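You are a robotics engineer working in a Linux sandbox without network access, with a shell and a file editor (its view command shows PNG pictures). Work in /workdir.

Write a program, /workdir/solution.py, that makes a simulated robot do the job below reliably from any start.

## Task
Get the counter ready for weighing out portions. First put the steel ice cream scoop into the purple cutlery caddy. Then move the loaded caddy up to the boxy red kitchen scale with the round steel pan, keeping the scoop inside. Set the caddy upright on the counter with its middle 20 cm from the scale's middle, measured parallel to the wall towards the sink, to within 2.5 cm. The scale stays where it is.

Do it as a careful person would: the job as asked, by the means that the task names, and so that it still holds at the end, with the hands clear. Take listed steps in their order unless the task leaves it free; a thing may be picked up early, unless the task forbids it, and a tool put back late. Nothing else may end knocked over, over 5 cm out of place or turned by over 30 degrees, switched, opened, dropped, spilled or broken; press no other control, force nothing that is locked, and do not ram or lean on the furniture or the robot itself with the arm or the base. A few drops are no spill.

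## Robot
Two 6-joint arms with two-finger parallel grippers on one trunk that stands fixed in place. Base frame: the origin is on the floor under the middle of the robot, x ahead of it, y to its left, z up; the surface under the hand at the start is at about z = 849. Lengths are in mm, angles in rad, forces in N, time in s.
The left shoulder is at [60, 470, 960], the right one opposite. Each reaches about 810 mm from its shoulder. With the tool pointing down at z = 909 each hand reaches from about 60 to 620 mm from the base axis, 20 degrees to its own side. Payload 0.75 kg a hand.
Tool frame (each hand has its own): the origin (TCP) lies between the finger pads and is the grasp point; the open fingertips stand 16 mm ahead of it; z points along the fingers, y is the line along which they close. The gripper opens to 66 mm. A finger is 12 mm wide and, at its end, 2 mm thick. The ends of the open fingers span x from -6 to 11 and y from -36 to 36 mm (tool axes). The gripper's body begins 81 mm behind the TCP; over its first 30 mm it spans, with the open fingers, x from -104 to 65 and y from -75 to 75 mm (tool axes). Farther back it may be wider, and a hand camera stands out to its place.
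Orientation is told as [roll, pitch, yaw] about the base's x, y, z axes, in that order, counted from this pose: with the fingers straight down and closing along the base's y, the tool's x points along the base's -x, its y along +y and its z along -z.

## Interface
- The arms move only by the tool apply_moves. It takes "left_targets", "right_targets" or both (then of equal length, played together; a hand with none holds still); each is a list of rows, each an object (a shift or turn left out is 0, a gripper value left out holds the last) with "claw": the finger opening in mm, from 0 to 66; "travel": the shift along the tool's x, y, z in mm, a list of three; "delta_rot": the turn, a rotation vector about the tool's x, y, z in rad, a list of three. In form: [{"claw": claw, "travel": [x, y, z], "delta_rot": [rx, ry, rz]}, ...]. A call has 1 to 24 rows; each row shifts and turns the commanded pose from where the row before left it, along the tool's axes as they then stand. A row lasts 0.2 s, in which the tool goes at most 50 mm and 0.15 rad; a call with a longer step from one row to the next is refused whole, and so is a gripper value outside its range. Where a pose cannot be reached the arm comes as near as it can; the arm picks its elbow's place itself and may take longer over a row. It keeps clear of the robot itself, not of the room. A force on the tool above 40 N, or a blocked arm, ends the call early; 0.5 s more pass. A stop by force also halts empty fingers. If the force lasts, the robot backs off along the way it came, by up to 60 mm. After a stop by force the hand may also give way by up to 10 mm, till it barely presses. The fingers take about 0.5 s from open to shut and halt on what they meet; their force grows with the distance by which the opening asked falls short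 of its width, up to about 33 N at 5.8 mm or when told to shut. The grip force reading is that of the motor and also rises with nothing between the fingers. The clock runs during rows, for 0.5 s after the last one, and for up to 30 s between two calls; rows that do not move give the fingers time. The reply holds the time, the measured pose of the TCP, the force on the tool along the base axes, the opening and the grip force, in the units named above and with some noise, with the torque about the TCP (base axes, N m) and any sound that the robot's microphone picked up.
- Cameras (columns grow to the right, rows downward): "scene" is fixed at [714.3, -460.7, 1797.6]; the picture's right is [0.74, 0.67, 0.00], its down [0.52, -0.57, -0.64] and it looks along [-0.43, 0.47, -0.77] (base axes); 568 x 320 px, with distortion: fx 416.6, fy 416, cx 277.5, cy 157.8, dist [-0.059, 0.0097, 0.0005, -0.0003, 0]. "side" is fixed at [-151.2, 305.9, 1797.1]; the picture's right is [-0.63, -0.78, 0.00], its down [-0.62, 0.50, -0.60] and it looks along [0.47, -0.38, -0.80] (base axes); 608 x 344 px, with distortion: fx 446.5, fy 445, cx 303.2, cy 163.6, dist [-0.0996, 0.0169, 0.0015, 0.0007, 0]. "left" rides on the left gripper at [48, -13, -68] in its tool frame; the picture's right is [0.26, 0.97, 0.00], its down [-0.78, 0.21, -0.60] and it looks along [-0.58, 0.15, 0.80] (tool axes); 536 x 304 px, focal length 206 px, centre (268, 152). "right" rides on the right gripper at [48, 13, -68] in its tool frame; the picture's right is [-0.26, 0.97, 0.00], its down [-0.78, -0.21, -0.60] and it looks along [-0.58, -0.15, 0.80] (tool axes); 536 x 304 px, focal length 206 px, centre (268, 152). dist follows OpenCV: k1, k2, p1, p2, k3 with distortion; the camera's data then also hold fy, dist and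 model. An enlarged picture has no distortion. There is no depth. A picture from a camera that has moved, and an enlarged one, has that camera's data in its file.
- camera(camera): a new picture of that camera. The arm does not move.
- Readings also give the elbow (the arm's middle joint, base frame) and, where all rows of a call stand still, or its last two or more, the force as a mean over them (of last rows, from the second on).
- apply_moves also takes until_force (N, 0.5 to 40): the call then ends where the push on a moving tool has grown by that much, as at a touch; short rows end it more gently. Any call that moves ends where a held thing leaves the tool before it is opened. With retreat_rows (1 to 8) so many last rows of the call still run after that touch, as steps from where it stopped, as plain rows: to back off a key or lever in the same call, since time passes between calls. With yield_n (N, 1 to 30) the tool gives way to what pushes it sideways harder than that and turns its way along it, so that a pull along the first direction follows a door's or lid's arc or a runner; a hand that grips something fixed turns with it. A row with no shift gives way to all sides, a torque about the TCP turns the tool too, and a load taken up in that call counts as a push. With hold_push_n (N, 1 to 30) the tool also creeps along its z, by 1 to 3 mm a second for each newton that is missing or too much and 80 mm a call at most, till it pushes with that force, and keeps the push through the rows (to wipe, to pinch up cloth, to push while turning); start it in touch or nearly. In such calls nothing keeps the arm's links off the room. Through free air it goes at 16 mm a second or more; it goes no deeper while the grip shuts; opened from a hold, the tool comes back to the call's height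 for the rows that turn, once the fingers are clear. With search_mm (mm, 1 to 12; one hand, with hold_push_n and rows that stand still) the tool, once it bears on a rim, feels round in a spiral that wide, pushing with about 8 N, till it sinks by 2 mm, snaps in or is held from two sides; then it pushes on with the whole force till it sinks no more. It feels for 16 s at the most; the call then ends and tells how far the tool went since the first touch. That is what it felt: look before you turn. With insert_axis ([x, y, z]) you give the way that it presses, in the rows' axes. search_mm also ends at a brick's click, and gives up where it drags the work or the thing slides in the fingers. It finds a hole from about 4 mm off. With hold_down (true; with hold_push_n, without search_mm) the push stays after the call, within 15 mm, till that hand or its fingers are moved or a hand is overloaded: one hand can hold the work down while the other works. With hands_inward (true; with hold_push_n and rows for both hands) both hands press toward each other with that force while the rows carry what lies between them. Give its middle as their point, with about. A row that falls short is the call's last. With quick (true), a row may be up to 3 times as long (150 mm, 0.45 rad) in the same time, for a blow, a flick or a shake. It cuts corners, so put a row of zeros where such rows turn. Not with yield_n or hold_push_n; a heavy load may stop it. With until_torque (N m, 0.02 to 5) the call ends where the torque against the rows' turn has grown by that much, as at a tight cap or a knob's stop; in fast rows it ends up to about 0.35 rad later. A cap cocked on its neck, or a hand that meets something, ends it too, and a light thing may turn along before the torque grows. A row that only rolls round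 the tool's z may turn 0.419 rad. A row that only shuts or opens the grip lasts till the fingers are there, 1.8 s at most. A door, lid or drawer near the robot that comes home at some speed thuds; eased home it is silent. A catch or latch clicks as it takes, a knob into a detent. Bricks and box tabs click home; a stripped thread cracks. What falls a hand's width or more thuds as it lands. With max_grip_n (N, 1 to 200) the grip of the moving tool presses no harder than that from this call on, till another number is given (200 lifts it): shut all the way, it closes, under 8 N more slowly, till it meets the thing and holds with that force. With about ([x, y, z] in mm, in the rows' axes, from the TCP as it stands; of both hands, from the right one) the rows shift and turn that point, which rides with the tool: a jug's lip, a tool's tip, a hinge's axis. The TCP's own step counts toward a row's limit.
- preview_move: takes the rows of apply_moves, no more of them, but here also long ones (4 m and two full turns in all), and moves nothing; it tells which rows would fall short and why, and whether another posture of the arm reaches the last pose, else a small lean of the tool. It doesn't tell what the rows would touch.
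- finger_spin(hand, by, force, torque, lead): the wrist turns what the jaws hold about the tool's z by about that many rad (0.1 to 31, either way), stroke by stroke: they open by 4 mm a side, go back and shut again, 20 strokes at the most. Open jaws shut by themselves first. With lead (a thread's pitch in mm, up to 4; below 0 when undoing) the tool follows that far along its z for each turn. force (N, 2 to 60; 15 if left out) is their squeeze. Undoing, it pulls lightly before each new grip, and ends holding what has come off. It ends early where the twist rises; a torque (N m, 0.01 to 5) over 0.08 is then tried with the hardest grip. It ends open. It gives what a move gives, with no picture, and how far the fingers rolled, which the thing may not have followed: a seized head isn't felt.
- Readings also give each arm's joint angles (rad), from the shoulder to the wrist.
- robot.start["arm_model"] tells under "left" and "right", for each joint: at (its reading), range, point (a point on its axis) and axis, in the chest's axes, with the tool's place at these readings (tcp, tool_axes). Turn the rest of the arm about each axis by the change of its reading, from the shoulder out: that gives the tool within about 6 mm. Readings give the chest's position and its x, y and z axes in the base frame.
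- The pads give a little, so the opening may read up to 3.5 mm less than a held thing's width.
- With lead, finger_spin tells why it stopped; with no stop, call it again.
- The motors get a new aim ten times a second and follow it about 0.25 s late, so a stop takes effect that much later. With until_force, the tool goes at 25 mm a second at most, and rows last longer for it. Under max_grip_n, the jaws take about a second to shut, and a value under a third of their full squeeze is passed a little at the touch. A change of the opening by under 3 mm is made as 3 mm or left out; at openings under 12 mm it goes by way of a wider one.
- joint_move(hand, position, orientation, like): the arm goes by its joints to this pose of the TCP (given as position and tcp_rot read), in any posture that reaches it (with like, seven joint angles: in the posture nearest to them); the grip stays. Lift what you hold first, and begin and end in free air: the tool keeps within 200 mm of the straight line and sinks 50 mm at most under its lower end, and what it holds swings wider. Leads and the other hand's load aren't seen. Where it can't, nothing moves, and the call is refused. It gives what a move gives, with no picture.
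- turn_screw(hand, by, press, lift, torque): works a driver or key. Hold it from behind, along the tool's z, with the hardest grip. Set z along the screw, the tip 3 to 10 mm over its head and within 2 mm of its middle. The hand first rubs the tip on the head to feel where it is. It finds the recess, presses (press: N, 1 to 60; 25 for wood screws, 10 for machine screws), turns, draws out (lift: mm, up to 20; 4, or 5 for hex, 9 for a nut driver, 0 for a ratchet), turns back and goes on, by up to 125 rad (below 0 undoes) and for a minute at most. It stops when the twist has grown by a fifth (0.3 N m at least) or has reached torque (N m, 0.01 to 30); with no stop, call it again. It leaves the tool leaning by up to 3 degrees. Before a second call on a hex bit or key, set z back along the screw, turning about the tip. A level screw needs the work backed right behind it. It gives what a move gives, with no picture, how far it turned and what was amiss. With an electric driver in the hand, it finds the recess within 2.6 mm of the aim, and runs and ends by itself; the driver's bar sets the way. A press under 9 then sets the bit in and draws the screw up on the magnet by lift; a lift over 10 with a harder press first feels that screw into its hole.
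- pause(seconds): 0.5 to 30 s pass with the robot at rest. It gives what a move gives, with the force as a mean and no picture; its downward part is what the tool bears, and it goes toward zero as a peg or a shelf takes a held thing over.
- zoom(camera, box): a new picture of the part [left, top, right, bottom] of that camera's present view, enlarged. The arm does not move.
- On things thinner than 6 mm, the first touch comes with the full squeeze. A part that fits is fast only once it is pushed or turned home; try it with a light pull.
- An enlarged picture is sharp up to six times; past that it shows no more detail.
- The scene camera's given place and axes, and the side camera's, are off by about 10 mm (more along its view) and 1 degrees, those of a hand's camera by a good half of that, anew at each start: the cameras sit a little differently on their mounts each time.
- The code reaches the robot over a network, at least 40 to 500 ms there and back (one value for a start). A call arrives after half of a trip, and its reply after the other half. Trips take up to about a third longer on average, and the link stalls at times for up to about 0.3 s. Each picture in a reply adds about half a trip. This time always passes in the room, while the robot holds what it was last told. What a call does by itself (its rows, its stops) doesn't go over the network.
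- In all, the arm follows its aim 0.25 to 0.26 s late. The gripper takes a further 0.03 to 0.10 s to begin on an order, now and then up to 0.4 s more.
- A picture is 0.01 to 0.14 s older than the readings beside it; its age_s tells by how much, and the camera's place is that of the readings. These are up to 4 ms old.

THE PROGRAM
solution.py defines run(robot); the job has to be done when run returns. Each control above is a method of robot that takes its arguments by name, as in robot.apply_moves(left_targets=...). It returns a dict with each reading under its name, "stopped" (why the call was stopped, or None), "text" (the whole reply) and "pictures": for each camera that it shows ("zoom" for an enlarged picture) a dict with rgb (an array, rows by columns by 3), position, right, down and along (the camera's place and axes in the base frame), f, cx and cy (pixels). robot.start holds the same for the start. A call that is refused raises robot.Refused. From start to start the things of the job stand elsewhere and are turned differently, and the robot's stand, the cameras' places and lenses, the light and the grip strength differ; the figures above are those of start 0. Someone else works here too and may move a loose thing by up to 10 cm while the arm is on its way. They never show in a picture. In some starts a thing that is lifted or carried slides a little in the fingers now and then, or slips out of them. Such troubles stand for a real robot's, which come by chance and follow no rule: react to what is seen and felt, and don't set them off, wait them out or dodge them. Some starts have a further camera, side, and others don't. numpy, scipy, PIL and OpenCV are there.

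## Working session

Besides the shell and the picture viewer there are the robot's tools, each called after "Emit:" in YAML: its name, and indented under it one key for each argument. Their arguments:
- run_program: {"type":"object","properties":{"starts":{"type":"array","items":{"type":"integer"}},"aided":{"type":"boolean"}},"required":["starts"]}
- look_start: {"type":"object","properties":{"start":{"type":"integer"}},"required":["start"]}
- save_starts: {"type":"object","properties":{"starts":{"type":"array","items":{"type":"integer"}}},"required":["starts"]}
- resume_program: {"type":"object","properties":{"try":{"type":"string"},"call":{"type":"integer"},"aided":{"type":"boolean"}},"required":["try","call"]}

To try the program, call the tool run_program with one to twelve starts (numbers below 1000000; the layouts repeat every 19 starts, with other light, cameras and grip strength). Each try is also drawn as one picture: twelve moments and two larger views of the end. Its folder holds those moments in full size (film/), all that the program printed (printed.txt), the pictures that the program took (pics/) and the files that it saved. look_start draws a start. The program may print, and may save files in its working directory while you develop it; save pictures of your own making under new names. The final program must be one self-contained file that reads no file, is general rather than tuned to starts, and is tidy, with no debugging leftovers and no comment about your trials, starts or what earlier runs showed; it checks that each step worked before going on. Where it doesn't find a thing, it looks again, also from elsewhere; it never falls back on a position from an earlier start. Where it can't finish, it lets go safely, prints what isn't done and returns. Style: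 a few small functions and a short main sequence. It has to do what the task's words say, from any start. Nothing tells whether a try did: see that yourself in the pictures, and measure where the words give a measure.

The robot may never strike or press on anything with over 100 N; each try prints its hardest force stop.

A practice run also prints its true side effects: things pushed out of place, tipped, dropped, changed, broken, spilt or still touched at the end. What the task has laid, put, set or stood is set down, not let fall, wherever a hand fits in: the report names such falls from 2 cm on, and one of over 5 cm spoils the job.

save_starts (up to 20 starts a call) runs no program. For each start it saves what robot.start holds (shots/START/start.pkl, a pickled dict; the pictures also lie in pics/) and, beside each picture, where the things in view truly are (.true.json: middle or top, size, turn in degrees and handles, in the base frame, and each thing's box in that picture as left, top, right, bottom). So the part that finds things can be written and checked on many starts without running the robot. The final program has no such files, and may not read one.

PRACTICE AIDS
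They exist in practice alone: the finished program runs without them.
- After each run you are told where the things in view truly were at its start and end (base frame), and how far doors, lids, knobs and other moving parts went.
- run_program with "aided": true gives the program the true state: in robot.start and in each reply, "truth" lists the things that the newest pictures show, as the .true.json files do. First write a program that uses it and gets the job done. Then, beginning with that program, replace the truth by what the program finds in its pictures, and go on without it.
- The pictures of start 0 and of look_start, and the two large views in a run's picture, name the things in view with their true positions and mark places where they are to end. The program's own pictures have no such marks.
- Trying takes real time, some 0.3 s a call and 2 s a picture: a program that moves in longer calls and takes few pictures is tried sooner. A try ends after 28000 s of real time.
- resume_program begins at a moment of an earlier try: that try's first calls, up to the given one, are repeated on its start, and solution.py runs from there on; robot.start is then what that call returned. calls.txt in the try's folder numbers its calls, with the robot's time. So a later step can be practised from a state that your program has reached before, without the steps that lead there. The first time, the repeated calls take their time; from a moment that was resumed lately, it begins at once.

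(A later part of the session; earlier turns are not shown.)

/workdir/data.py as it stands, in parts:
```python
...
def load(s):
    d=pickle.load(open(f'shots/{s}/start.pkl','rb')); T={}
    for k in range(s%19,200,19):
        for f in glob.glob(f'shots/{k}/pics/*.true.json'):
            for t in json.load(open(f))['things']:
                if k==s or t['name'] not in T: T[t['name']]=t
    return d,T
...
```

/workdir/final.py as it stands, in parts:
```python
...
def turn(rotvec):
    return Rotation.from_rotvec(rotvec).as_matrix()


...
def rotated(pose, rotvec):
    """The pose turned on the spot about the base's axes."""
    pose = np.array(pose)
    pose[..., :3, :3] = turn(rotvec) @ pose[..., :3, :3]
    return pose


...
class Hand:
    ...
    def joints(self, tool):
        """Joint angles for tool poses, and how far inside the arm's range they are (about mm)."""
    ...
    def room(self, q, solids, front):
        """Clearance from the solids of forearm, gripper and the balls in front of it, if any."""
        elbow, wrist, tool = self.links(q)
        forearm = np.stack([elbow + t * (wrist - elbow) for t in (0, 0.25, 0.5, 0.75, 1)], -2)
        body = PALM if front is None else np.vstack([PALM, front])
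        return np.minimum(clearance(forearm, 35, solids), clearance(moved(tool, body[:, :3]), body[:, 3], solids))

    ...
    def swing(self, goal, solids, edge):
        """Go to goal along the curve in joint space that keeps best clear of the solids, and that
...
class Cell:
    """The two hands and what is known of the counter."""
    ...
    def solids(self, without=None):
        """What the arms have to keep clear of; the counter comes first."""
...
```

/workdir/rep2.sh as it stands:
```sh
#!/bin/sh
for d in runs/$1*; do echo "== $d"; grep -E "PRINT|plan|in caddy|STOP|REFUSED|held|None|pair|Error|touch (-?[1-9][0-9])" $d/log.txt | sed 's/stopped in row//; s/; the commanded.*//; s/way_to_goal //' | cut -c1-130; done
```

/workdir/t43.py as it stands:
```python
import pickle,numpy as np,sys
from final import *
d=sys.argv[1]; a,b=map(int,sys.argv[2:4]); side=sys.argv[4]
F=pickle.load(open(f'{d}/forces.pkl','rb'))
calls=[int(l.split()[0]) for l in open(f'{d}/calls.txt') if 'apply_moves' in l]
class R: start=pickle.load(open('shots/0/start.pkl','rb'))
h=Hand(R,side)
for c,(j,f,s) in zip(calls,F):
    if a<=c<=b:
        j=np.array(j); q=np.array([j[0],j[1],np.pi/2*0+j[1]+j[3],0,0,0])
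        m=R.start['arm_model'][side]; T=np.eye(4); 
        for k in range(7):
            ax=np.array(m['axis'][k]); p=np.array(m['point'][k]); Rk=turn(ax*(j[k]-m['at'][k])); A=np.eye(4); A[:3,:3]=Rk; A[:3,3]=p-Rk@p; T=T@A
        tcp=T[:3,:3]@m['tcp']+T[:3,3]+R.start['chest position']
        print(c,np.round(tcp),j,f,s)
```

Emit:
run_program:
  starts: [66,76,77,78,79,80,81,82,83,84,85,86]
  aided: true

```text
start 66: the program ran to its end; ended at 329 s after 221 calls; force stops 0; side effects: none; picture: runs/026_start66/film.png
truly, at the start (base frame, mm): ice cream scoop middle [399.0, 144.0, 862.0], turned -11.0 degrees; purple cutlery caddy middle [309.0, -53.0, 915.0], turned 0.0 degrees; drainer cover middle [539.0, 528.0, 1071.0], turned to -0.0 degrees (shut 0.0, open 112.0); blue dish cloth middle [589.0, 518.0, 1112.0], its own corners [[459.0, 378.0, 1038.0], [745.0, 378.0, 1127.0], [745.0, 655.0, 1125.0], [460.0, 654.0, 1042.0]], 86% lying open; scale pan middle [491.0, -520.0, 1047.0], slid to -0.0 (shut -2.0, open 16.0)
truly, at the end (base frame, mm): ice cream scoop middle [506.0, -312.0, 928.0], turned -147.0 degrees; purple cutlery caddy middle [491.0, -318.0, 915.0], turned 0.0 degrees; scale pan middle [491.0, -520.0, 1047.0], slid to -0.0 (shut -2.0, open 16.0); drainer cover middle [539.0, 528.0, 1071.0], turned to -0.0 degrees (shut 0.0, open 112.0); blue dish cloth middle [589.0, 518.0, 1112.0], its own corners [[459.0, 378.0, 1038.0], [745.0, 378.0, 1127.0], [745.0, 655.0, 1125.0], [460.0, 654.0, 1042.0]], 86% lying open; dial scale middle [491.0, -524.0, 934.0], turned 0.0 degrees
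truly, parts that move: drainer cover turns from 0 (shut) to 112 (open) degrees: -0 at the start, -0 to -0 on the way, -0 at the end; scale pan slides from -2 (shut) to 16 (open) mm: -0 at the start, -0 to -0 on the way, -0 at the end

start 76: the program ran to its end; ended at 280 s after 178 calls; force stops 0; side effects: none; picture: runs/026_start76/film.png
truly, at the start (base frame, mm): ice cream scoop middle [374.0, 267.0, 862.0], turned 11.0 degrees; purple cutlery caddy middle [336.0, 29.0, 915.0], turned 0.0 degrees; scale pan middle [420.0, -384.0, 1047.0], slid to -0.0 (shut -2.0, open 16.0); dial scale middle [420.0, -388.0, 934.0], turned 0.0 degrees
truly, at the end (base frame, mm): ice cream scoop middle [428.0, -195.0, 927.0], turned 163.0 degrees; purple cutlery caddy middle [418.0, -190.0, 915.0], turned -47.0 degrees; tiled counter top [540.0, -500.0, 850.0], turned 0.0 degrees; scale pan middle [420.0, -384.0, 1047.0], slid to -0.0 (shut -2.0, open 16.0); dial scale middle [420.0, -388.0, 934.0], turned 0.0 degrees; drainer cover middle [539.0, 578.0, 1071.0], turned to -0.0 degrees (shut 0.0, open 112.0); blue dish cloth middle [589.0, 568.0, 1112.0], its own corners [[459.0, 428.0, 1038.0], [745.0, 428.0, 1127.0], [745.0, 705.0, 1125.0], [460.0, 704.0, 1042.0]], 86% lying open
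truly, parts that move: scale pan slides from -2 (shut) to 16 (open) mm: -0 at the start, -0 to -0 on the way, -0 at the end; drainer cover turns from 0 (shut) to 112 (open) degrees: -0 at the start, -0 to -0 on the way, -0 at the end; scale needle turns from 0 (shut) to 350 (open) degrees: 0 at the start, 0 to 0 on the way, 0 at the end

start 77: the program ran to its end; ended at 513 s after 313 calls; force stops 1, the hardest at 40 N; side effects: none; picture: runs/026_start77/film.png
truly, at the start (base frame, mm): ice cream scoop middle [494.0, 235.0, 862.0], turned -148.0 degrees; purple cutlery caddy middle [525.0, -41.0, 915.0], turned 0.0 degrees; tiled counter top [540.0, -500.0, 850.0], turned 0.0 degrees; drainer cover middle [539.0, 578.0, 1071.0], turned to -0.0 degrees (shut 0.0, open 112.0); blue dish cloth middle [589.0, 568.0, 1112.0], its own corners [[459.0, 428.0, 1038.0], [745.0, 428.0, 1127.0], [745.0, 705.0, 1125.0], [460.0, 704.0, 1042.0]], 86% lying open; scale pan middle [467.0, -425.0, 1047.0], slid to -0.0 (shut -2.0, open 16.0); dial scale middle [467.0, -429.0, 934.0], turned 0.0 degrees
truly, at the end (base frame, mm): ice cream scoop middle [468.0, -231.0, 924.0], turned -44.0 degrees; purple cutlery caddy middle [468.0, -233.0, 915.0], turned -15.0 degrees; tiled counter top [540.0, -500.0, 850.0], turned 0.0 degrees; scale pan middle [467.0, -425.0, 1047.0], slid to -0.0 (shut -2.0, open 16.0); dial scale middle [467.0, -429.0, 934.0], turned 0.0 degrees; drainer cover middle [539.0, 578.0, 1071.0], turned to -0.0 degrees (shut 0.0, open 112.0); blue dish cloth middle [589.0, 568.0, 1112.0], its own corners [[459.0, 428.0, 1038.0], [745.0, 428.0, 1127.0], [745.0, 705.0, 1125.0], [460.0, 704.0, 1042.0]], 86% lying open
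truly, parts that move: drainer cover turns from 0 (shut) to 112 (open) degrees: -0 at the start, -0 to -0 on the way, -0 at the end; scale pan slides from -2 (shut) to 16 (open) mm: -0 at the start, -0 to -0 on the way, -0 at the end; scale needle turns from 0 (shut) to 350 (open) degrees: 0 at the start, 0 to 0 on the way, 0 at the end

start 78: the program ran to its end; ended at 363 s after 236 calls; force stops 0; side effects: none; picture: runs/026_start78/film.png
truly, at the start (base frame, mm): ice cream scoop middle [566.0, 213.0, 862.0], turned -79.0 degrees; purple cutlery caddy middle [555.0, -14.0, 915.0], turned 0.0 degrees
truly, at the end (base frame, mm): ice cream scoop middle [589.0, -359.0, 928.0], turned -49.0 degrees; purple cutlery caddy middle [575.0, -376.0, 915.0], turned -46.0 degrees; tiled counter top [590.0, -550.0, 850.0], turned 0.0 degrees; drainer cover middle [589.0, 528.0, 1071.0], turned to -0.0 degrees (shut 0.0, open 112.0); scale pan middle [572.0, -577.0, 1047.0], slid to -0.0 (shut -2.0, open 16.0); blue dish cloth middle [639.0, 518.0, 1112.0], its own corners [[509.0, 378.0, 1038.0], [795.0, 378.0, 1127.0], [795.0, 655.0, 1125.0], [510.0, 654.0, 1042.0]], 86% lying open
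truly, parts that move: scale pan slides from -2 (shut) to 16 (open) mm: -0 at the start, -0 to -0 on the way, -0 at the end; drainer cover turns from 0 (shut) to 112 (open) degrees: -0 at the start, -0 to -0 on the way, -0 at the end; hot water pot lid turns from 0 (shut) to 80 (open) degrees: -0 at the start, -0 to -0 on the way, -0 at the end; hot water pump plate slides from 0 (shut) to 22 (open) mm: -0 at the start, -0 to -0 on the way, -0 at the end; scale needle turns from 0 (shut) to 350 (open) degrees: 0 at the start, 0 to 0 on the way, 0 at the end

start 79: the program ran to its end; ended at 196 s after 115 calls; force stops 0; side effects: none; picture: runs/026_start79/film.png
truly, at the start (base frame, mm): ice cream scoop middle [307.0, 122.0, 862.0], turned 117.0 degrees; purple cutlery caddy middle [556.0, -76.0, 915.0], turned 0.0 degrees; scale pan middle [517.0, -414.0, 1047.0], slid to -0.0 (shut -2.0, open 16.0); dial scale middle [517.0, -418.0, 934.0], turned 0.0 degrees
truly, at the end (base frame, mm): ice cream scoop middle [487.0, -201.0, 933.0], turned -40.0 degrees; purple cutlery caddy middle [514.0, -209.0, 915.0], turned 1.0 degrees; tiled counter top [540.0, -600.0, 850.0], turned 0.0 degrees; scale pan middle [517.0, -414.0, 1047.0], slid to -0.0 (shut -2.0, open 16.0); drainer cover middle [539.0, 478.0, 1071.0], turned to -0.0 degrees (shut 0.0, open 112.0); blue dish cloth middle [589.0, 468.0, 1112.0], its own corners [[459.0, 328.0, 1038.0], [745.0, 328.0, 1127.0], [745.0, 605.0, 1125.0], [460.0, 604.0, 1042.0]], 86% lying open; dial scale middle [517.0, -418.0, 934.0], turned 0.0 degrees
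truly, parts that move: scale pan slides from -2 (shut) to 16 (open) mm: -0 at the start, -0 to -0 on the way, -0 at the end; drainer cover turns from 0 (shut) to 112 (open) degrees: -0 at the start, -0 to -0 on the way, -0 at the end

start 80: the program ran to its end; ended at 263 s after 156 calls; force stops 0; side effects: none; picture: runs/026_start80/film.png
truly, at the start (base frame, mm): ice cream scoop middle [619.0, 123.0, 862.0], turned 145.0 degrees; purple cutlery caddy middle [598.0, -142.0, 915.0], turned 0.0 degrees; drainer cover middle [639.0, 478.0, 1071.0], turned to -0.0 degrees (shut 0.0, open 112.0); blue dish cloth middle [689.0, 468.0, 1112.0], its own corners [[559.0, 328.0, 1038.0], [845.0, 328.0, 1127.0], [845.0, 605.0, 1125.0], [560.0, 604.0, 1042.0]], 86% lying open; scale pan middle [542.0, -442.0, 1047.0], slid to -0.0 (shut -2.0, open 16.0)
truly, at the end (base frame, mm): ice cream scoop middle [532.0, -222.0, 928.0], turned -41.0 degrees; purple cutlery caddy middle [538.0, -236.0, 915.0], turned -17.0 degrees; tiled counter top [640.0, -600.0, 850.0], turned 0.0 degrees; scale pan middle [542.0, -442.0, 1047.0], slid to -0.0 (shut -2.0, open 16.0); dial scale middle [542.0, -446.0, 934.0], turned 0.0 degrees; drainer cover middle [639.0, 478.0, 1071.0], turned to -0.0 degrees (shut 0.0, open 112.0)
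truly, parts that move: drainer cover turns from 0 (shut) to 112 (open) degrees: -0 at the start, -0 to -0 on the way, -0 at the end; scale pan slides from -2 (shut) to 16 (open) mm: -0 at the start, -0 to -0 on the way, -0 at the end

start 81: the program ran to its end; ended at 242 s after 150 calls; force stops 0; side effects: none; picture: runs/026_start81/film.png
truly, at the start (base frame, mm): ice cream scoop middle [481.0, 103.0, 862.0], turned 134.0 degrees; purple cutlery caddy middle [533.0, -169.0, 915.0], turned 0.0 degrees; drainer cover middle [639.0, 528.0, 1071.0], turned to -0.0 degrees (shut 0.0, open 112.0); blue dish cloth middle [689.0, 518.0, 1112.0], its own corners [[559.0, 378.0, 1038.0], [845.0, 378.0, 1127.0], [845.0, 655.0, 1125.0], [560.0, 654.0, 1042.0]], 86% lying open; scale pan middle [645.0, -337.0, 1047.0], slid to -0.0 (shut -2.0, open 16.0)
truly, at the end (base frame, mm): ice cream scoop middle [652.0, -119.0, 927.0], turned -39.0 degrees; purple cutlery caddy middle [649.0, -133.0, 915.0], turned -20.0 degrees; tiled counter top [640.0, -550.0, 850.0], turned 0.0 degrees; scale pan middle [645.0, -337.0, 1047.0], slid to -0.0 (shut -2.0, open 16.0); drainer cover middle [639.0, 528.0, 1071.0], turned to -0.0 degrees (shut 0.0, open 112.0)
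truly, parts that move: drainer cover turns from 0 (shut) to 112 (open) degrees: -0 at the start, -0 to -0 on the way, -0 at the end; scale pan slides from -2 (shut) to 16 (open) mm: -0 at the start, -0 to -0 on the way, -0 at the end

start 82: the program ran to its end; ended at 258 s after 185 calls; force stops 0; side effects: none; picture: runs/026_start82/film.png
truly, at the start (base frame, mm): ice cream scoop middle [413.0, 169.0, 862.0], turned 83.0 degrees; purple cutlery caddy middle [552.0, 62.0, 915.0], turned 0.0 degrees; tiled counter top [590.0, -550.0, 850.0], turned 0.0 degrees; scale pan middle [471.0, -333.0, 1047.0], slid to -0.0 (shut -2.0, open 16.0); dial scale middle [471.0, -337.0, 934.0], turned 0.0 degrees
truly, at the end (base frame, mm): ice cream scoop middle [477.0, -127.0, 924.0], turned -45.0 degrees; purple cutlery caddy middle [477.0, -129.0, 915.0], turned -16.0 degrees; tiled counter top [590.0, -550.0, 850.0], turned 0.0 degrees; scale pan middle [471.0, -333.0, 1047.0], slid to -0.0 (shut -2.0, open 16.0); dial scale middle [471.0, -337.0, 934.0], turned 0.0 degrees; drainer cover middle [589.0, 528.0, 1071.0], turned to -0.0 degrees (shut 0.0, open 112.0); blue dish cloth middle [639.0, 518.0, 1112.0], its own corners [[509.0, 378.0, 1038.0], [795.0, 378.0, 1127.0], [795.0, 655.0, 1125.0], [510.0, 654.0, 1042.0]], 86% lying open
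truly, parts that move: scale pan slides from -2 (shut) to 16 (open) mm: -0 at the start, -0 to -0 on the way, -0 at the end; drainer cover turns from 0 (shut) to 112 (open) degrees: -0 at the start, -0 to -0 on the way, -0 at the end; scale needle turns from 0 (shut) to 350 (open) degrees: 0 at the start, 0 to 0 on the way, 0 at the end

start 83: the program ran to its end; ended at 808 s after 521 calls; force stops 0; side effects: purple caddy tipped; picture: runs/026_start83/film.png
truly, at the start (base frame, mm): ice cream scoop middle [481.0, 211.0, 862.0], turned 112.0 degrees; purple cutlery caddy middle [428.0, -43.0, 915.0], turned 0.0 degrees; tiled counter top [590.0, -550.0, 850.0], turned 0.0 degrees; scale pan middle [621.0, -339.0, 1047.0], slid to -0.0 (shut -2.0, open 16.0)
truly, at the end (base frame, mm): ice cream scoop middle [336.0, -107.0, 862.0], turned -7.0 degrees; purple cutlery caddy middle [413.0, -123.0, 917.0], turned 111.0 degrees; tiled counter top [590.0, -550.0, 850.0], turned 0.0 degrees; drainer cover middle [589.0, 528.0, 1071.0], turned to -0.0 degrees (shut 0.0, open 112.0); scale pan middle [621.0, -339.0, 1047.0], slid to -0.0 (shut -2.0, open 16.0); blue dish cloth middle [639.0, 518.0, 1112.0], its own corners [[509.0, 378.0, 1038.0], [795.0, 378.0, 1127.0], [795.0, 655.0, 1125.0], [510.0, 654.0, 1042.0]], 86% lying open
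truly, parts that move: scale pan slides from -2 (shut) to 16 (open) mm: -0 at the start, -0 to -0 on the way, -0 at the end; drainer cover turns from 0 (shut) to 112 (open) degrees: -0 at the start, -0 to -0 on the way, -0 at the end; hot water pot switch turns from -10 (shut) to 10 (open) degrees: -10 at the start, -10 to -10 on the way, -10 at the end; hot water pot lid turns from 0 (shut) to 80 (open) degrees: -0 at the start, -0 to -0 on the way, -0 at the end; hot water pump plate slides from 0 (shut) to 22 (open) mm: -0 at the start, -0 to -0 on the way, -0 at the end; scale needle turns from 0 (shut) to 350 (open) degrees: 0 at the start, 0 to 0 on the way, 0 at the end
CRASH

start 84: the program ran to its end; ended at 281 s after 182 calls; force stops 0; side effects: none; picture: runs/026_start84/film.png
truly, at the start (base frame, mm): ice cream scoop middle [575.0, 197.0, 862.0], turned -117.0 degrees; purple cutlery caddy middle [551.0, -187.0, 915.0], turned 0.0 degrees; drainer cover middle [639.0, 528.0, 1071.0], turned to -0.0 degrees (shut 0.0, open 112.0); blue dish cloth middle [689.0, 518.0, 1112.0], its own corners [[559.0, 378.0, 1038.0], [845.0, 378.0, 1127.0], [845.0, 655.0, 1125.0], [560.0, 654.0, 1042.0]], 86% lying open; scale pan middle [572.0, -486.0, 1047.0], slid to -0.0 (shut -2.0, open 16.0)
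truly, at the end (base frame, mm): ice cream scoop middle [572.0, -280.0, 926.0], turned -18.0 degrees; purple cutlery caddy middle [573.0, -289.0, 915.0], turned 1.0 degrees; scale pan middle [572.0, -486.0, 1047.0], slid to -0.0 (shut -2.0, open 16.0); dial scale middle [572.0, -490.0, 934.0], turned 0.0 degrees; drainer cover middle [639.0, 528.0, 1071.0], turned to -0.0 degrees (shut 0.0, open 112.0)
truly, parts that move: drainer cover turns from 0 (shut) to 112 (open) degrees: -0 at the start, -0 to -0 on the way, -0 at the end; scale pan slides from -2 (shut) to 16 (open) mm: -0 at the start, -0 to -0 on the way, -0 at the end

start 85: the program ran to its end; ended at 307 s after 152 calls; force stops 0; side effects: none; picture: runs/026_start85/film.png
truly, at the start (base frame, mm): ice cream scoop middle [399.0, 144.0, 862.0], turned -11.0 degrees; purple cutlery caddy middle [309.0, -53.0, 915.0], turned 0.0 degrees; drainer cover middle [539.0, 528.0, 1071.0], turned to -0.0 degrees (shut 0.0, open 112.0); blue dish cloth middle [589.0, 518.0, 1112.0], its own corners [[459.0, 378.0, 1038.0], [745.0, 378.0, 1127.0], [745.0, 655.0, 1125.0], [460.0, 654.0, 1042.0]], 86% lying open; covered dish drainer middle [638.0, 528.0, 990.0], turned 0.0 degrees
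truly, at the end (base frame, mm): ice cream scoop middle [497.0, -321.0, 923.0], turned -152.0 degrees; purple cutlery caddy middle [496.0, -325.0, 915.0], turned 1.0 degrees; scale pan middle [491.0, -520.0, 1047.0], slid to -0.0 (shut -2.0, open 16.0); drainer cover middle [539.0, 528.0, 1071.0], turned to -0.0 degrees (shut 0.0, open 112.0); blue dish cloth middle [589.0, 518.0, 1112.0], its own corners [[459.0, 378.0, 1038.0], [745.0, 378.0, 1127.0], [745.0, 655.0, 1125.0], [460.0, 654.0, 1042.0]], 86% lying open; dial scale middle [491.0, -524.0, 934.0], turned 0.0 degrees
truly, parts that move: drainer cover turns from 0 (shut) to 112 (open) degrees: -0 at the start, -0 to -0 on the way, -0 at the end; scale pan slides from -2 (shut) to 16 (open) mm: -0 at the start, -0 to -0 on the way, -0 at the end; scale needle turns from 0 (shut) to 350 (open) degrees: 0 at the start, 0 to 0 on the way, 0 at the end; hot water pot lid turns from 0 (shut) to 80 (open) degrees: -0 at the start, -0 to -0 on the way, -0 at the end; hot water pump plate slides from 0 (shut) to 22 (open) mm: -0 at the start, -0 to -0 on the way, -0 at the end

start 86: the program ran to its end; ended at 267 s after 182 calls; force stops 0; side effects: none; picture: runs/026_start86/film.png
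truly, at the start (base frame, mm): ice cream scoop middle [539.0, 79.0, 862.0], turned -179.0 degrees; purple cutlery caddy middle [348.0, -92.0, 915.0], turned 0.0 degrees; drainer cover middle [539.0, 478.0, 1071.0], turned to -0.0 degrees (shut 0.0, open 112.0); blue dish cloth middle [589.0, 468.0, 1112.0], its own corners [[459.0, 328.0, 1038.0], [745.0, 328.0, 1127.0], [745.0, 605.0, 1125.0], [460.0, 604.0, 1042.0]], 86% lying open; scale pan middle [536.0, -508.0, 1047.0], slid to -0.0 (shut -2.0, open 16.0); covered dish drainer middle [638.0, 478.0, 990.0], turned 0.0 degrees
truly, at the end (base frame, mm): ice cream scoop middle [557.0, -290.0, 930.0], turned -154.0 degrees; purple cutlery caddy middle [543.0, -301.0, 915.0], turned -2.0 degrees; drainer cover middle [539.0, 478.0, 1071.0], turned to -0.0 degrees (shut 0.0, open 112.0); scale pan middle [536.0, -508.0, 1047.0], slid to -0.0 (shut -2.0, open 16.0); blue dish cloth middle [589.0, 468.0, 1112.0], its own corners [[459.0, 328.0, 1038.0], [745.0, 328.0, 1127.0], [745.0, 605.0, 1125.0], [460.0, 604.0, 1042.0]], 86% lying open; dial scale middle [536.0, -512.0, 934.0], turned 0.0 degrees
truly, parts that move: drainer cover turns from 0 (shut) to 112 (open) degrees: -0 at the start, -0 to -0 on the way, -0 at the end; scale pan slides from -2 (shut) to 16 (open) mm: -0 at the start, -0 to -0 on the way, -0 at the end; scale needle turns from 0 (shut) to 350 (open) degrees: 0 at the start, 0 to 0 on the way, 0 at the end
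```

```bash
cd /workdir && awk 'NR<=42' runs/026_start83/log.txt | cut -c1-150; ./rep2.sh 026_start77 | grep -v pair
```

```text
11 survey edge 318.0 ('caddy',('e',[2,1,0])) ('cloth',('e',[14,7,0])) ('scale',('e',[-1,3,2]))
16 look scale right scale (('e',[-11,0,0]),'sh0.62 c13')
19 look caddy right caddy (('e',[-6,1,0]),'sh0.98 c5')
22 over scoop left scoop 0.62 ('e',[8,-9,2])
25 look scoop left scoop 0.69 ('e',[2,-9,2])
plan left [-20,0,3] [-0,0,-1] x [1,0,0] [[508,0.9],[197.5,0.3]]
29 pick_scoop left scoop 0.69 ('e',[-3,-2,2])
31 pick_scoop l claw 56 w55.9 [489,183,907] lag-3 S[481,211,862] y112 t0 C[428,-43,915] y0 t0
36 pick_scoop touch 2
37 pick_scoop l claw 0 w25.9 [488,182,867] lag-2 S[479,210,862] y111 t0 C[428,-43,915] y0 t0
49 lay_scoop touch 2
50 lay_scoop l claw 50 w50.0 [492,189,867] lag-12 S[521,199,862] y17 t1 C[428,-43,915] y0 t0
59 look caddy right caddy (('e',[-8,1,0]),'sh0.98 c6')
64 look scoop left scoop 0.74 ('e',[9,3,-1])
plan left [-62,0,6] [0.64,0,-0.77] x [-1,0,-1] None
68 pick_scoop left scoop 0.46 ('e',[39,17,2])
68 PRINT Trying again: the scoop no longer lies where it was seen
73 look caddy right caddy (('e',[-8,1,1]),'sh0.98 c6')
78 look scoop left scoop 0.63 ('e',[13,1,-1])
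plan left [-62,0,6] [0.64,0,-0.77] x [-1,0,-1] None
82 pick_scoop left scoop 0.63 ('e',[10,8,-1])
85 pick_scoop l claw 56 w55.9 [411,189,911] lag-4 S[459,199,862] y17 t0 C[428,-43,915] y0 t0
90 pick_scoop touch -3
91 pick_scoop l claw 0 w26.3 [410,190,865] lag-1 S[459,201,862] y16 t2 C[428,-43,915] y0 t0
92 STOP stopped in row 6 (left hand): the held thing left the tool; the commanded pose is now the  [1.8,-2.8,2.2] [-1.4,-1.2,-4.6]
92 PRINT Trying again: stopped in row 6 (left hand): the held thing left the tool; the commanded pose is now the measured one
93 let_go l claw 0 w0.0 [407,191,918] lag-0 S[450,207,862] y15 t0 C[428,-43,915] y0 t0
102 look caddy right caddy (('e',[-7,1,0]),'sh0.98 c6')
107 look scoop left scoop 0.75 ('e',[4,5,1])
plan left [-62,0,6] [0.64,0,-0.77] x [-1,0,-1] None
111 pick_scoop left scoop 0.62 ('e',[22,13,1])
114 pick_scoop l claw 56 w55.9 [395,196,914] lag-5 S[450,207,862] y15 t0 C[428,-43,915] y0 t0
120 pick_scoop touch -3
121 pick_scoop l claw 0 w26.3 [394,199,865] lag0 S[450,210,862] y13 t1 C[428,-43,915] y0 t0
129 aim_scoop left held 0.55 swing -2 ('bowl-caddy',[-11,2])
129 aim_scoop left caddy (('e',[0,4,0]),'sh0.39 c5')
132 aim_scoop left held 0.53 swing -2 ('bowl-caddy',[1,2])
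132 aim_scoop left caddy (('e',[4,1,1]),'sh0.52 c8')
138 insert_scoop touch -1
139 insert_scoop l claw 45 w45.1 [406,-15,996] lag-6 S[425,-38,925] y-29 t132 C[425,-41,915] y-1 t0
148 look caddy right caddy (('e',[-5,1,0]),'sh0.97 c6')
148 look caddy right caddy (('e',[-5,1,0]),'sh0.97 c6')
== runs/026_start77
54 over scale scene scale None
plan left [-20,0,3] [0,0,-1] x [-1,0,0] [[508,1],[244.8,0]]
84 STOP  5 (left hand): the force on the tool passed its limit at 40 N (the readings [-13.8,7.4,-6.4] [2.1,1,8.5]
84 PRINT Trying again:  5 (left hand): the force on the tool passed its limit at 40 N (the readings are from after the stop)
93 lay_scoop touch 10
plan left [-45,0,3] [0,0,-1] x [-1,0,0] [[478,0.8],[219.3,0.6]]
122 STOP  6 (left hand): the held thing left the tool
122 PRINT Trying again:  6 (left hand): the held thing left the tool
plan left [-45,0,3] [0,0,-1] x [-1,0,0] [[478,0.9],[223.3,0.3]]
156 STOP  7 (left hand): the held thing left the tool
156 PRINT Trying again:  7 (left hand): the held thing left the tool
plan left [-20,0,3] [-0,0,-1] x [1,0,0] [[508,0.8],[194.6,0.6]]
plan left [-62,0,6] [0.64,0,-0.77] x [-1,0,-1] None
228 aim_scoop left held 0.39 swing 2 ('bowl-caddy',[13,-6])
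230 aim_scoop left held 0.47 swing 2 ('bowl-caddy',[6,3])
237 insert_scoop touch -11
251 in caddy True [-56,38,992] ('herr',[-4,-4,11],'S[523,-44,924] y-28 t133 C[523,-46,915] y1 t0')
plan right [-66,0,957] [0,0.17,-0.98] x [0,-1,0]  [-60,-186,-20]
302 in caddy True [-67,32,1005] ('herr',[-13,-3,24],'S[468,-231,924] y-44 t133 C[468,-233,915] y-15 t0')
313 PRINT Done: the scoop is in the caddy,and the caddy stands by the scale.
```

View /workdir/runs/026_start83/film.png

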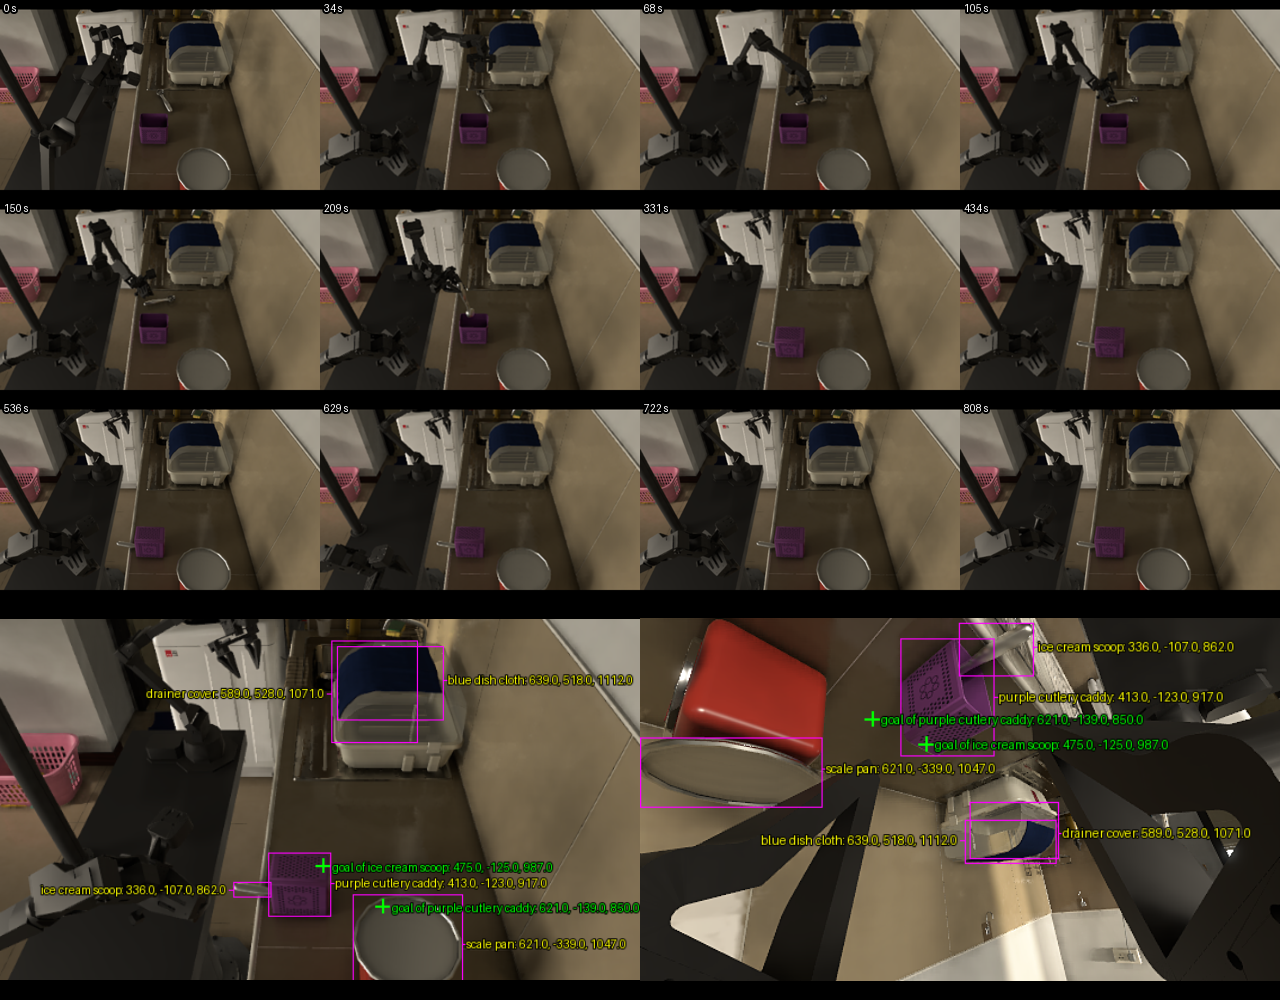

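```bash
cd /workdir && awk 'NR>42 && NR<=62' runs/026_start83/log.txt | cut -c1-150; python t43.py runs/026_start83 160 190 right | cut -c1-150
```

```text
148 look caddy right handle 0.64 [347,-14,1009]
151 scoop_is_in_caddy right caddy (('e',[1,0,1]),'sh0.97 c7')
151 scoop_is_in_caddy right handle 0.59 [366,-10,990]
151 in caddy True [-60,31,990] ('herr',[-10,-1,7],'S[425,-38,925] y-29 t132 C[425,-41,915] y-1 t0')
154 way_to_goal right pair [194,-96] c20 ('true',[196,-98])
157 way_to_goal right pair [193,-96] c21 ('true',[196,-98])
plan right [-10,-44,957] [0.5,-0,-0.87] x [1,0,0]  [194,-96,-20]
161 move_caddy right caddy (('e',[2,7,0]),'sh0.90 c5')
162 move_caddy r claw 44 w44.0 [393,-82,1015] lag-6 S[425,-38,925] y-29 t132 C[425,-41,915] y-1 t0
166 move_caddy r claw 0 w1.9 [418,-77,958] lag-2 S[425,-34,924] y-29 t132 C[425,-37,915] y0 t0
179 move_caddy touch 8
180 move_caddy r claw 36 w35.9 [598,-166,964] lag-13 S[620,-114,928] y-17 t132 C[617,-128,915] y-21 t0
187 look caddy right caddy (('e',[2,2,68]),'sh0.72 c8')
187 look caddy right caddy (('e',[2,2,68]),'sh0.72 c8')
187 look caddy right handle 0.15 [388,-79,1022]
190 scoop_is_in_caddy right caddy (('e',[-14,0,63]),'sh0.92 c31')
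190 scoop_is_in_caddy right handle 0.01 [459,-179,1007]
193 scoop_is_in_caddy right caddy (('e',[-16,7,70]),'sh0.92 c32')
193 scoop_is_in_caddy right handle 0.09 [325,-122,1008]
196 scoop_is_in_caddy right caddy (('e',[-12,4,67]),'sh0.93 c25')
160 [ 393.  -82. 1015.] [ 1.021  0.323  0.     1.372 -0.457  1.178 -1.979] [3.4, 6.0, 6.3] None
162 [ 393.  -82. 1015.] [ 1.021  0.323  0.     1.372 -0.457  1.178 -1.979] [-0.4, -3.2, -0.5] None
163 [ 403.  -78. 1005.] [ 1.004  0.344  0.     1.374 -0.452  1.126 -1.963] [1.5, 2.0, 5.2] None
164 [411. -77. 977.] [ 0.988  0.386  0.     1.403 -0.459  1.066 -1.941] [1.4, 3.7, 6.3] None
165 [418. -77. 960.] [ 0.977  0.41   0.     1.422 -0.468  1.021 -1.929] [1.7, 3.3, 6.0] None
166 [418. -77. 959.] [ 0.976  0.41   0.     1.426 -0.468  1.014 -1.929] [3.3, 6.3, 8.0] None
167 [416. -82. 963.] [ 0.977  0.41   0.     1.407 -0.464  1.066 -1.943] [-6.7, -11.3, -7.3] None
168 [417. -77. 970.] [ 0.979  0.41   0.     1.384 -0.456  1.073 -1.955] [-2.6, -5.9, -9.7] None
169 [417. -77. 976.] [ 0.981  0.4    0.     1.384 -0.461  1.07  -1.948] [6.2, 9.0, -3.9] None
170 [443. -92. 992.] [ 0.922  0.398  0.     1.337 -0.452  1.084 -1.963] [-8.8, -10.8, -6.0] None
171 [447. -94. 983.] [ 0.913  0.417  0.     1.332 -0.445  1.087 -1.974] [-12.5, -16.6, -6.0] None
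172 [ 478. -107.  978.] [ 0.852  0.476  0.     1.251 -0.435  1.115 -1.993] [-12.9, -14.1, -5.8] None
173 [ 506. -121.  980.] [ 0.798  0.529  0.     1.155 -0.426  1.161 -2.016] [-16.6, -16.8, -6.5] None
174 [ 536. -138.  979.] [ 0.738  0.59   0.     1.054 -0.417  1.197 -2.033] [-18.2, -17.2, -7.7] None
175 [ 565. -152.  977.] [ 0.686  0.668  0.     0.922 -0.401  1.251 -2.054] [-21.0, -17.6, -6.8] None
176 [ 597. -166.  980.] [ 0.639  0.785  0.     0.703 -0.403  1.347 -2.08 ] [-26.7, -20.6, -8.9] None
177 [ 597. -166.  979.] [ 0.637  0.798  0.     0.679 -0.393  1.365 -2.087] [-11.6, -8.3, -3.7] None
178 [ 599. -166.  964.] [ 0.635  0.801  0.     0.723 -0.398  1.319 -2.07 ] [20.2, 17.1, 10.5] None
179 [ 599. -166.  964.] [ 0.635  0.796  0.     0.733 -0.4    1.312 -2.068] [21.8, 17.2, 10.8] None
180 [ 598. -166.  963.] [ 0.635  0.796  0.     0.735 -0.4    1.314 -2.065] [-3.4, -2.6, -0.6] None
181 [ 598. -167.  998.] [ 0.635  0.813  0.     0.588 -0.393  1.429 -2.114] [-26.5, -18.7, -9.3] None
182 [ 590. -163. 1034.] [ 0.649  0.911  0.     0.272 -0.391  1.642 -2.183] [-11.3, -9.6, -3.0] None
183 [ 590. -162. 1036.] [ 0.651  0.915  0.     0.258 -0.391  1.646 -2.185] [-6.7, -5.0, -1.3] None
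185 [ 297. -185. 1038.] [ 0.927  0.188  0.     1.422 -0.093  1.756  0.099] [-6.4, -8.5, -5.4] None
186 [ 392. -155. 1107.] [ 0.775  0.248  0.     1.096 -0.037  1.63   0.504] [-13.1, -12.2, -9.3] None
189 [ 246.  -85. 1113.] [1.114 0.265 0.    1.04  0.016 1.826 1.155] [-4.1, -9.6, -10.1] None
```

```bash
cd /workdir && sed -n '181,188p' runs/026_start83/calls.txt; cat probe.py; cat > t46.py <<'EOF'
import pickle,numpy as np
from final import *
L=pickle.load(open('runs/026_start83/log.pkl','rb'))
e=[e for e in L if e['call']==187][0]; e0=[e for e in L if e['call']==161][0]
print(e['places'],e['edge'],e0['skew'],e['pose'][:3,3])
class R:
    start=pickle.load(open('shots/0/start.pkl','rb'))
c=Cell(R); c.places=e['places']; c.edge=e['edge']; c.filled=True
h=c.hands[1]; h.skew=e0['skew']
j=np.array([0.651,0.915,0.,0.258,-0.391,1.646,-2.185]); m=R.start['arm_model']['right']; T=np.eye(4)
for k in range(7):
    ax=np.array(m['axis'][k]); p=np.array(m['point'][k]); Rk=turn(ax*(j[k]-m['at'][k])); A=np.eye(4); A[:3,:3]=Rk; A[:3,3]=p-Rk@p; T=T@A
P=np.eye(4); P[:3,3]=T[:3,:3]@m['tcp']+T[:3,3]+R.start['chest position']; P[:3,:3]=T[:3,:3]@np.array(m['tool_axes']).T
print(np.round(P,2))
h.pose=lambda:rotated(P,h.skew); h.rest=lambda:None
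def fol(path,step):
    for t in path:
        q,s=h.joints(t); print(np.round(t[:3,3]),np.round(t[:3,2],2),'gap',round(float(h.room(q,c.solids(),h.front))),'slack',round(float(s)))
    raise SystemExit
h.follow=fol
h.swing(rotated(e['pose'],h.skew),c.solids(),c.edge)
EOF
python t46.py
```

```text
181 287.3 s apply_moves
182 288.7 s apply_moves
183 290.2 s apply_moves
184 291.3 s joint_move
185 297.0 s apply_moves
186 298.8 s apply_moves
187 299.0 s camera
188 300.3 s joint_move
import numpy as np, cv2
def run(robot):
    r=robot.camera(camera='scene'); s=robot.start
    print(s['left_position'],s['left_tcp_rot'],s['left_contact_force'],s['left_width'])
    for t in r['truth']:
        if 'caddy' in t['name'] or 'scoop' in t['name']: print(t['name'],t['centre'],t['yaw'],t['tilt'],t.get('handles'))
    robot.zoom(camera='scene',box=[170,70,370,220])
{'caddy': array([ 6.21111236e+02, -1.30060985e+02, -3.58607279e-01]), 'cloth': array([ 6.53000000e+02,  5.24706602e+02, -2.48819954e-03]), 'scale': array([ 6.14364438e+02, -3.34103339e+02,  6.32460274e-03]), 'scoop': array([4.54000000e+02, 2.11517538e+02, 2.79252680e-01])} 318.0 [-0.0624082  -0.00903595  0.0188646 ] [ 391.6 -155.6 1106.7]
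[[ 8.10000e-01 -3.70000e-01  4.60000e-01  5.89540e+02]
 [-3.60000e-01 -9.30000e-01 -1.30000e-01 -1.61720e+02]
 [ 4.70000e-01 -6.00000e-02 -8.80000e-01  1.03631e+03]
 [ 0.00000e+00  0.00000e+00  0.00000e+00  1.00000e+00]]
[ 531. -139. 1023.] [ 0.34 -0.25 -0.91] gap 3 slack -1
[ 473. -131. 1006.] [ 0.23 -0.34 -0.91] gap 56 slack 12
[ 419. -135.  995.] [ 0.15 -0.43 -0.89] gap 85 slack 30
[ 370. -146.  989.] [ 0.08 -0.52 -0.85] gap 120 slack 50
[ 329. -161.  986.] [ 0.04 -0.59 -0.81] gap 114 slack 59
[ 294. -179.  986.] [ 0.01 -0.65 -0.76] gap 95 slack 54
[ 266. -197.  987.] [-0.01 -0.7  -0.72] gap 83 slack 50
[ 244. -213.  989.] [-0.02 -0.73 -0.68] gap 76 slack 47
[ 228. -227.  991.] [-0.04 -0.75 -0.66] gap 71 slack 45
[ 216. -237.  993.] [-0.05 -0.76 -0.65] gap 68 slack 45
[ 209. -243.  996.] [-0.06 -0.75 -0.66] gap 67 slack 45
[ 207. -245.  998.] [-0.08 -0.73 -0.68] gap 70 slack 47
[ 209. -242. 1001.] [-0.09 -0.7  -0.71] gap 79 slack 50
[ 216. -235. 1006.] [-0.1  -0.65 -0.76] gap 85 slack 55
[ 229. -224. 1012.] [-0.1  -0.58 -0.81] gap 87 slack 60
[ 247. -209. 1021.] [-0.1  -0.49 -0.87] gap 94 slack 67
[ 273. -193. 1035.] [-0.07 -0.38 -0.92] gap 113 slack 75
[ 305. -177. 1055.] [-0.03 -0.25 -0.97] gap 148 slack 85
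[ 345. -163. 1081.] [ 0.05 -0.11 -0.99] gap 177 slack 72
[ 392. -156. 1117.] [ 0.15  0.03 -0.99] gap 157 slack 50
```

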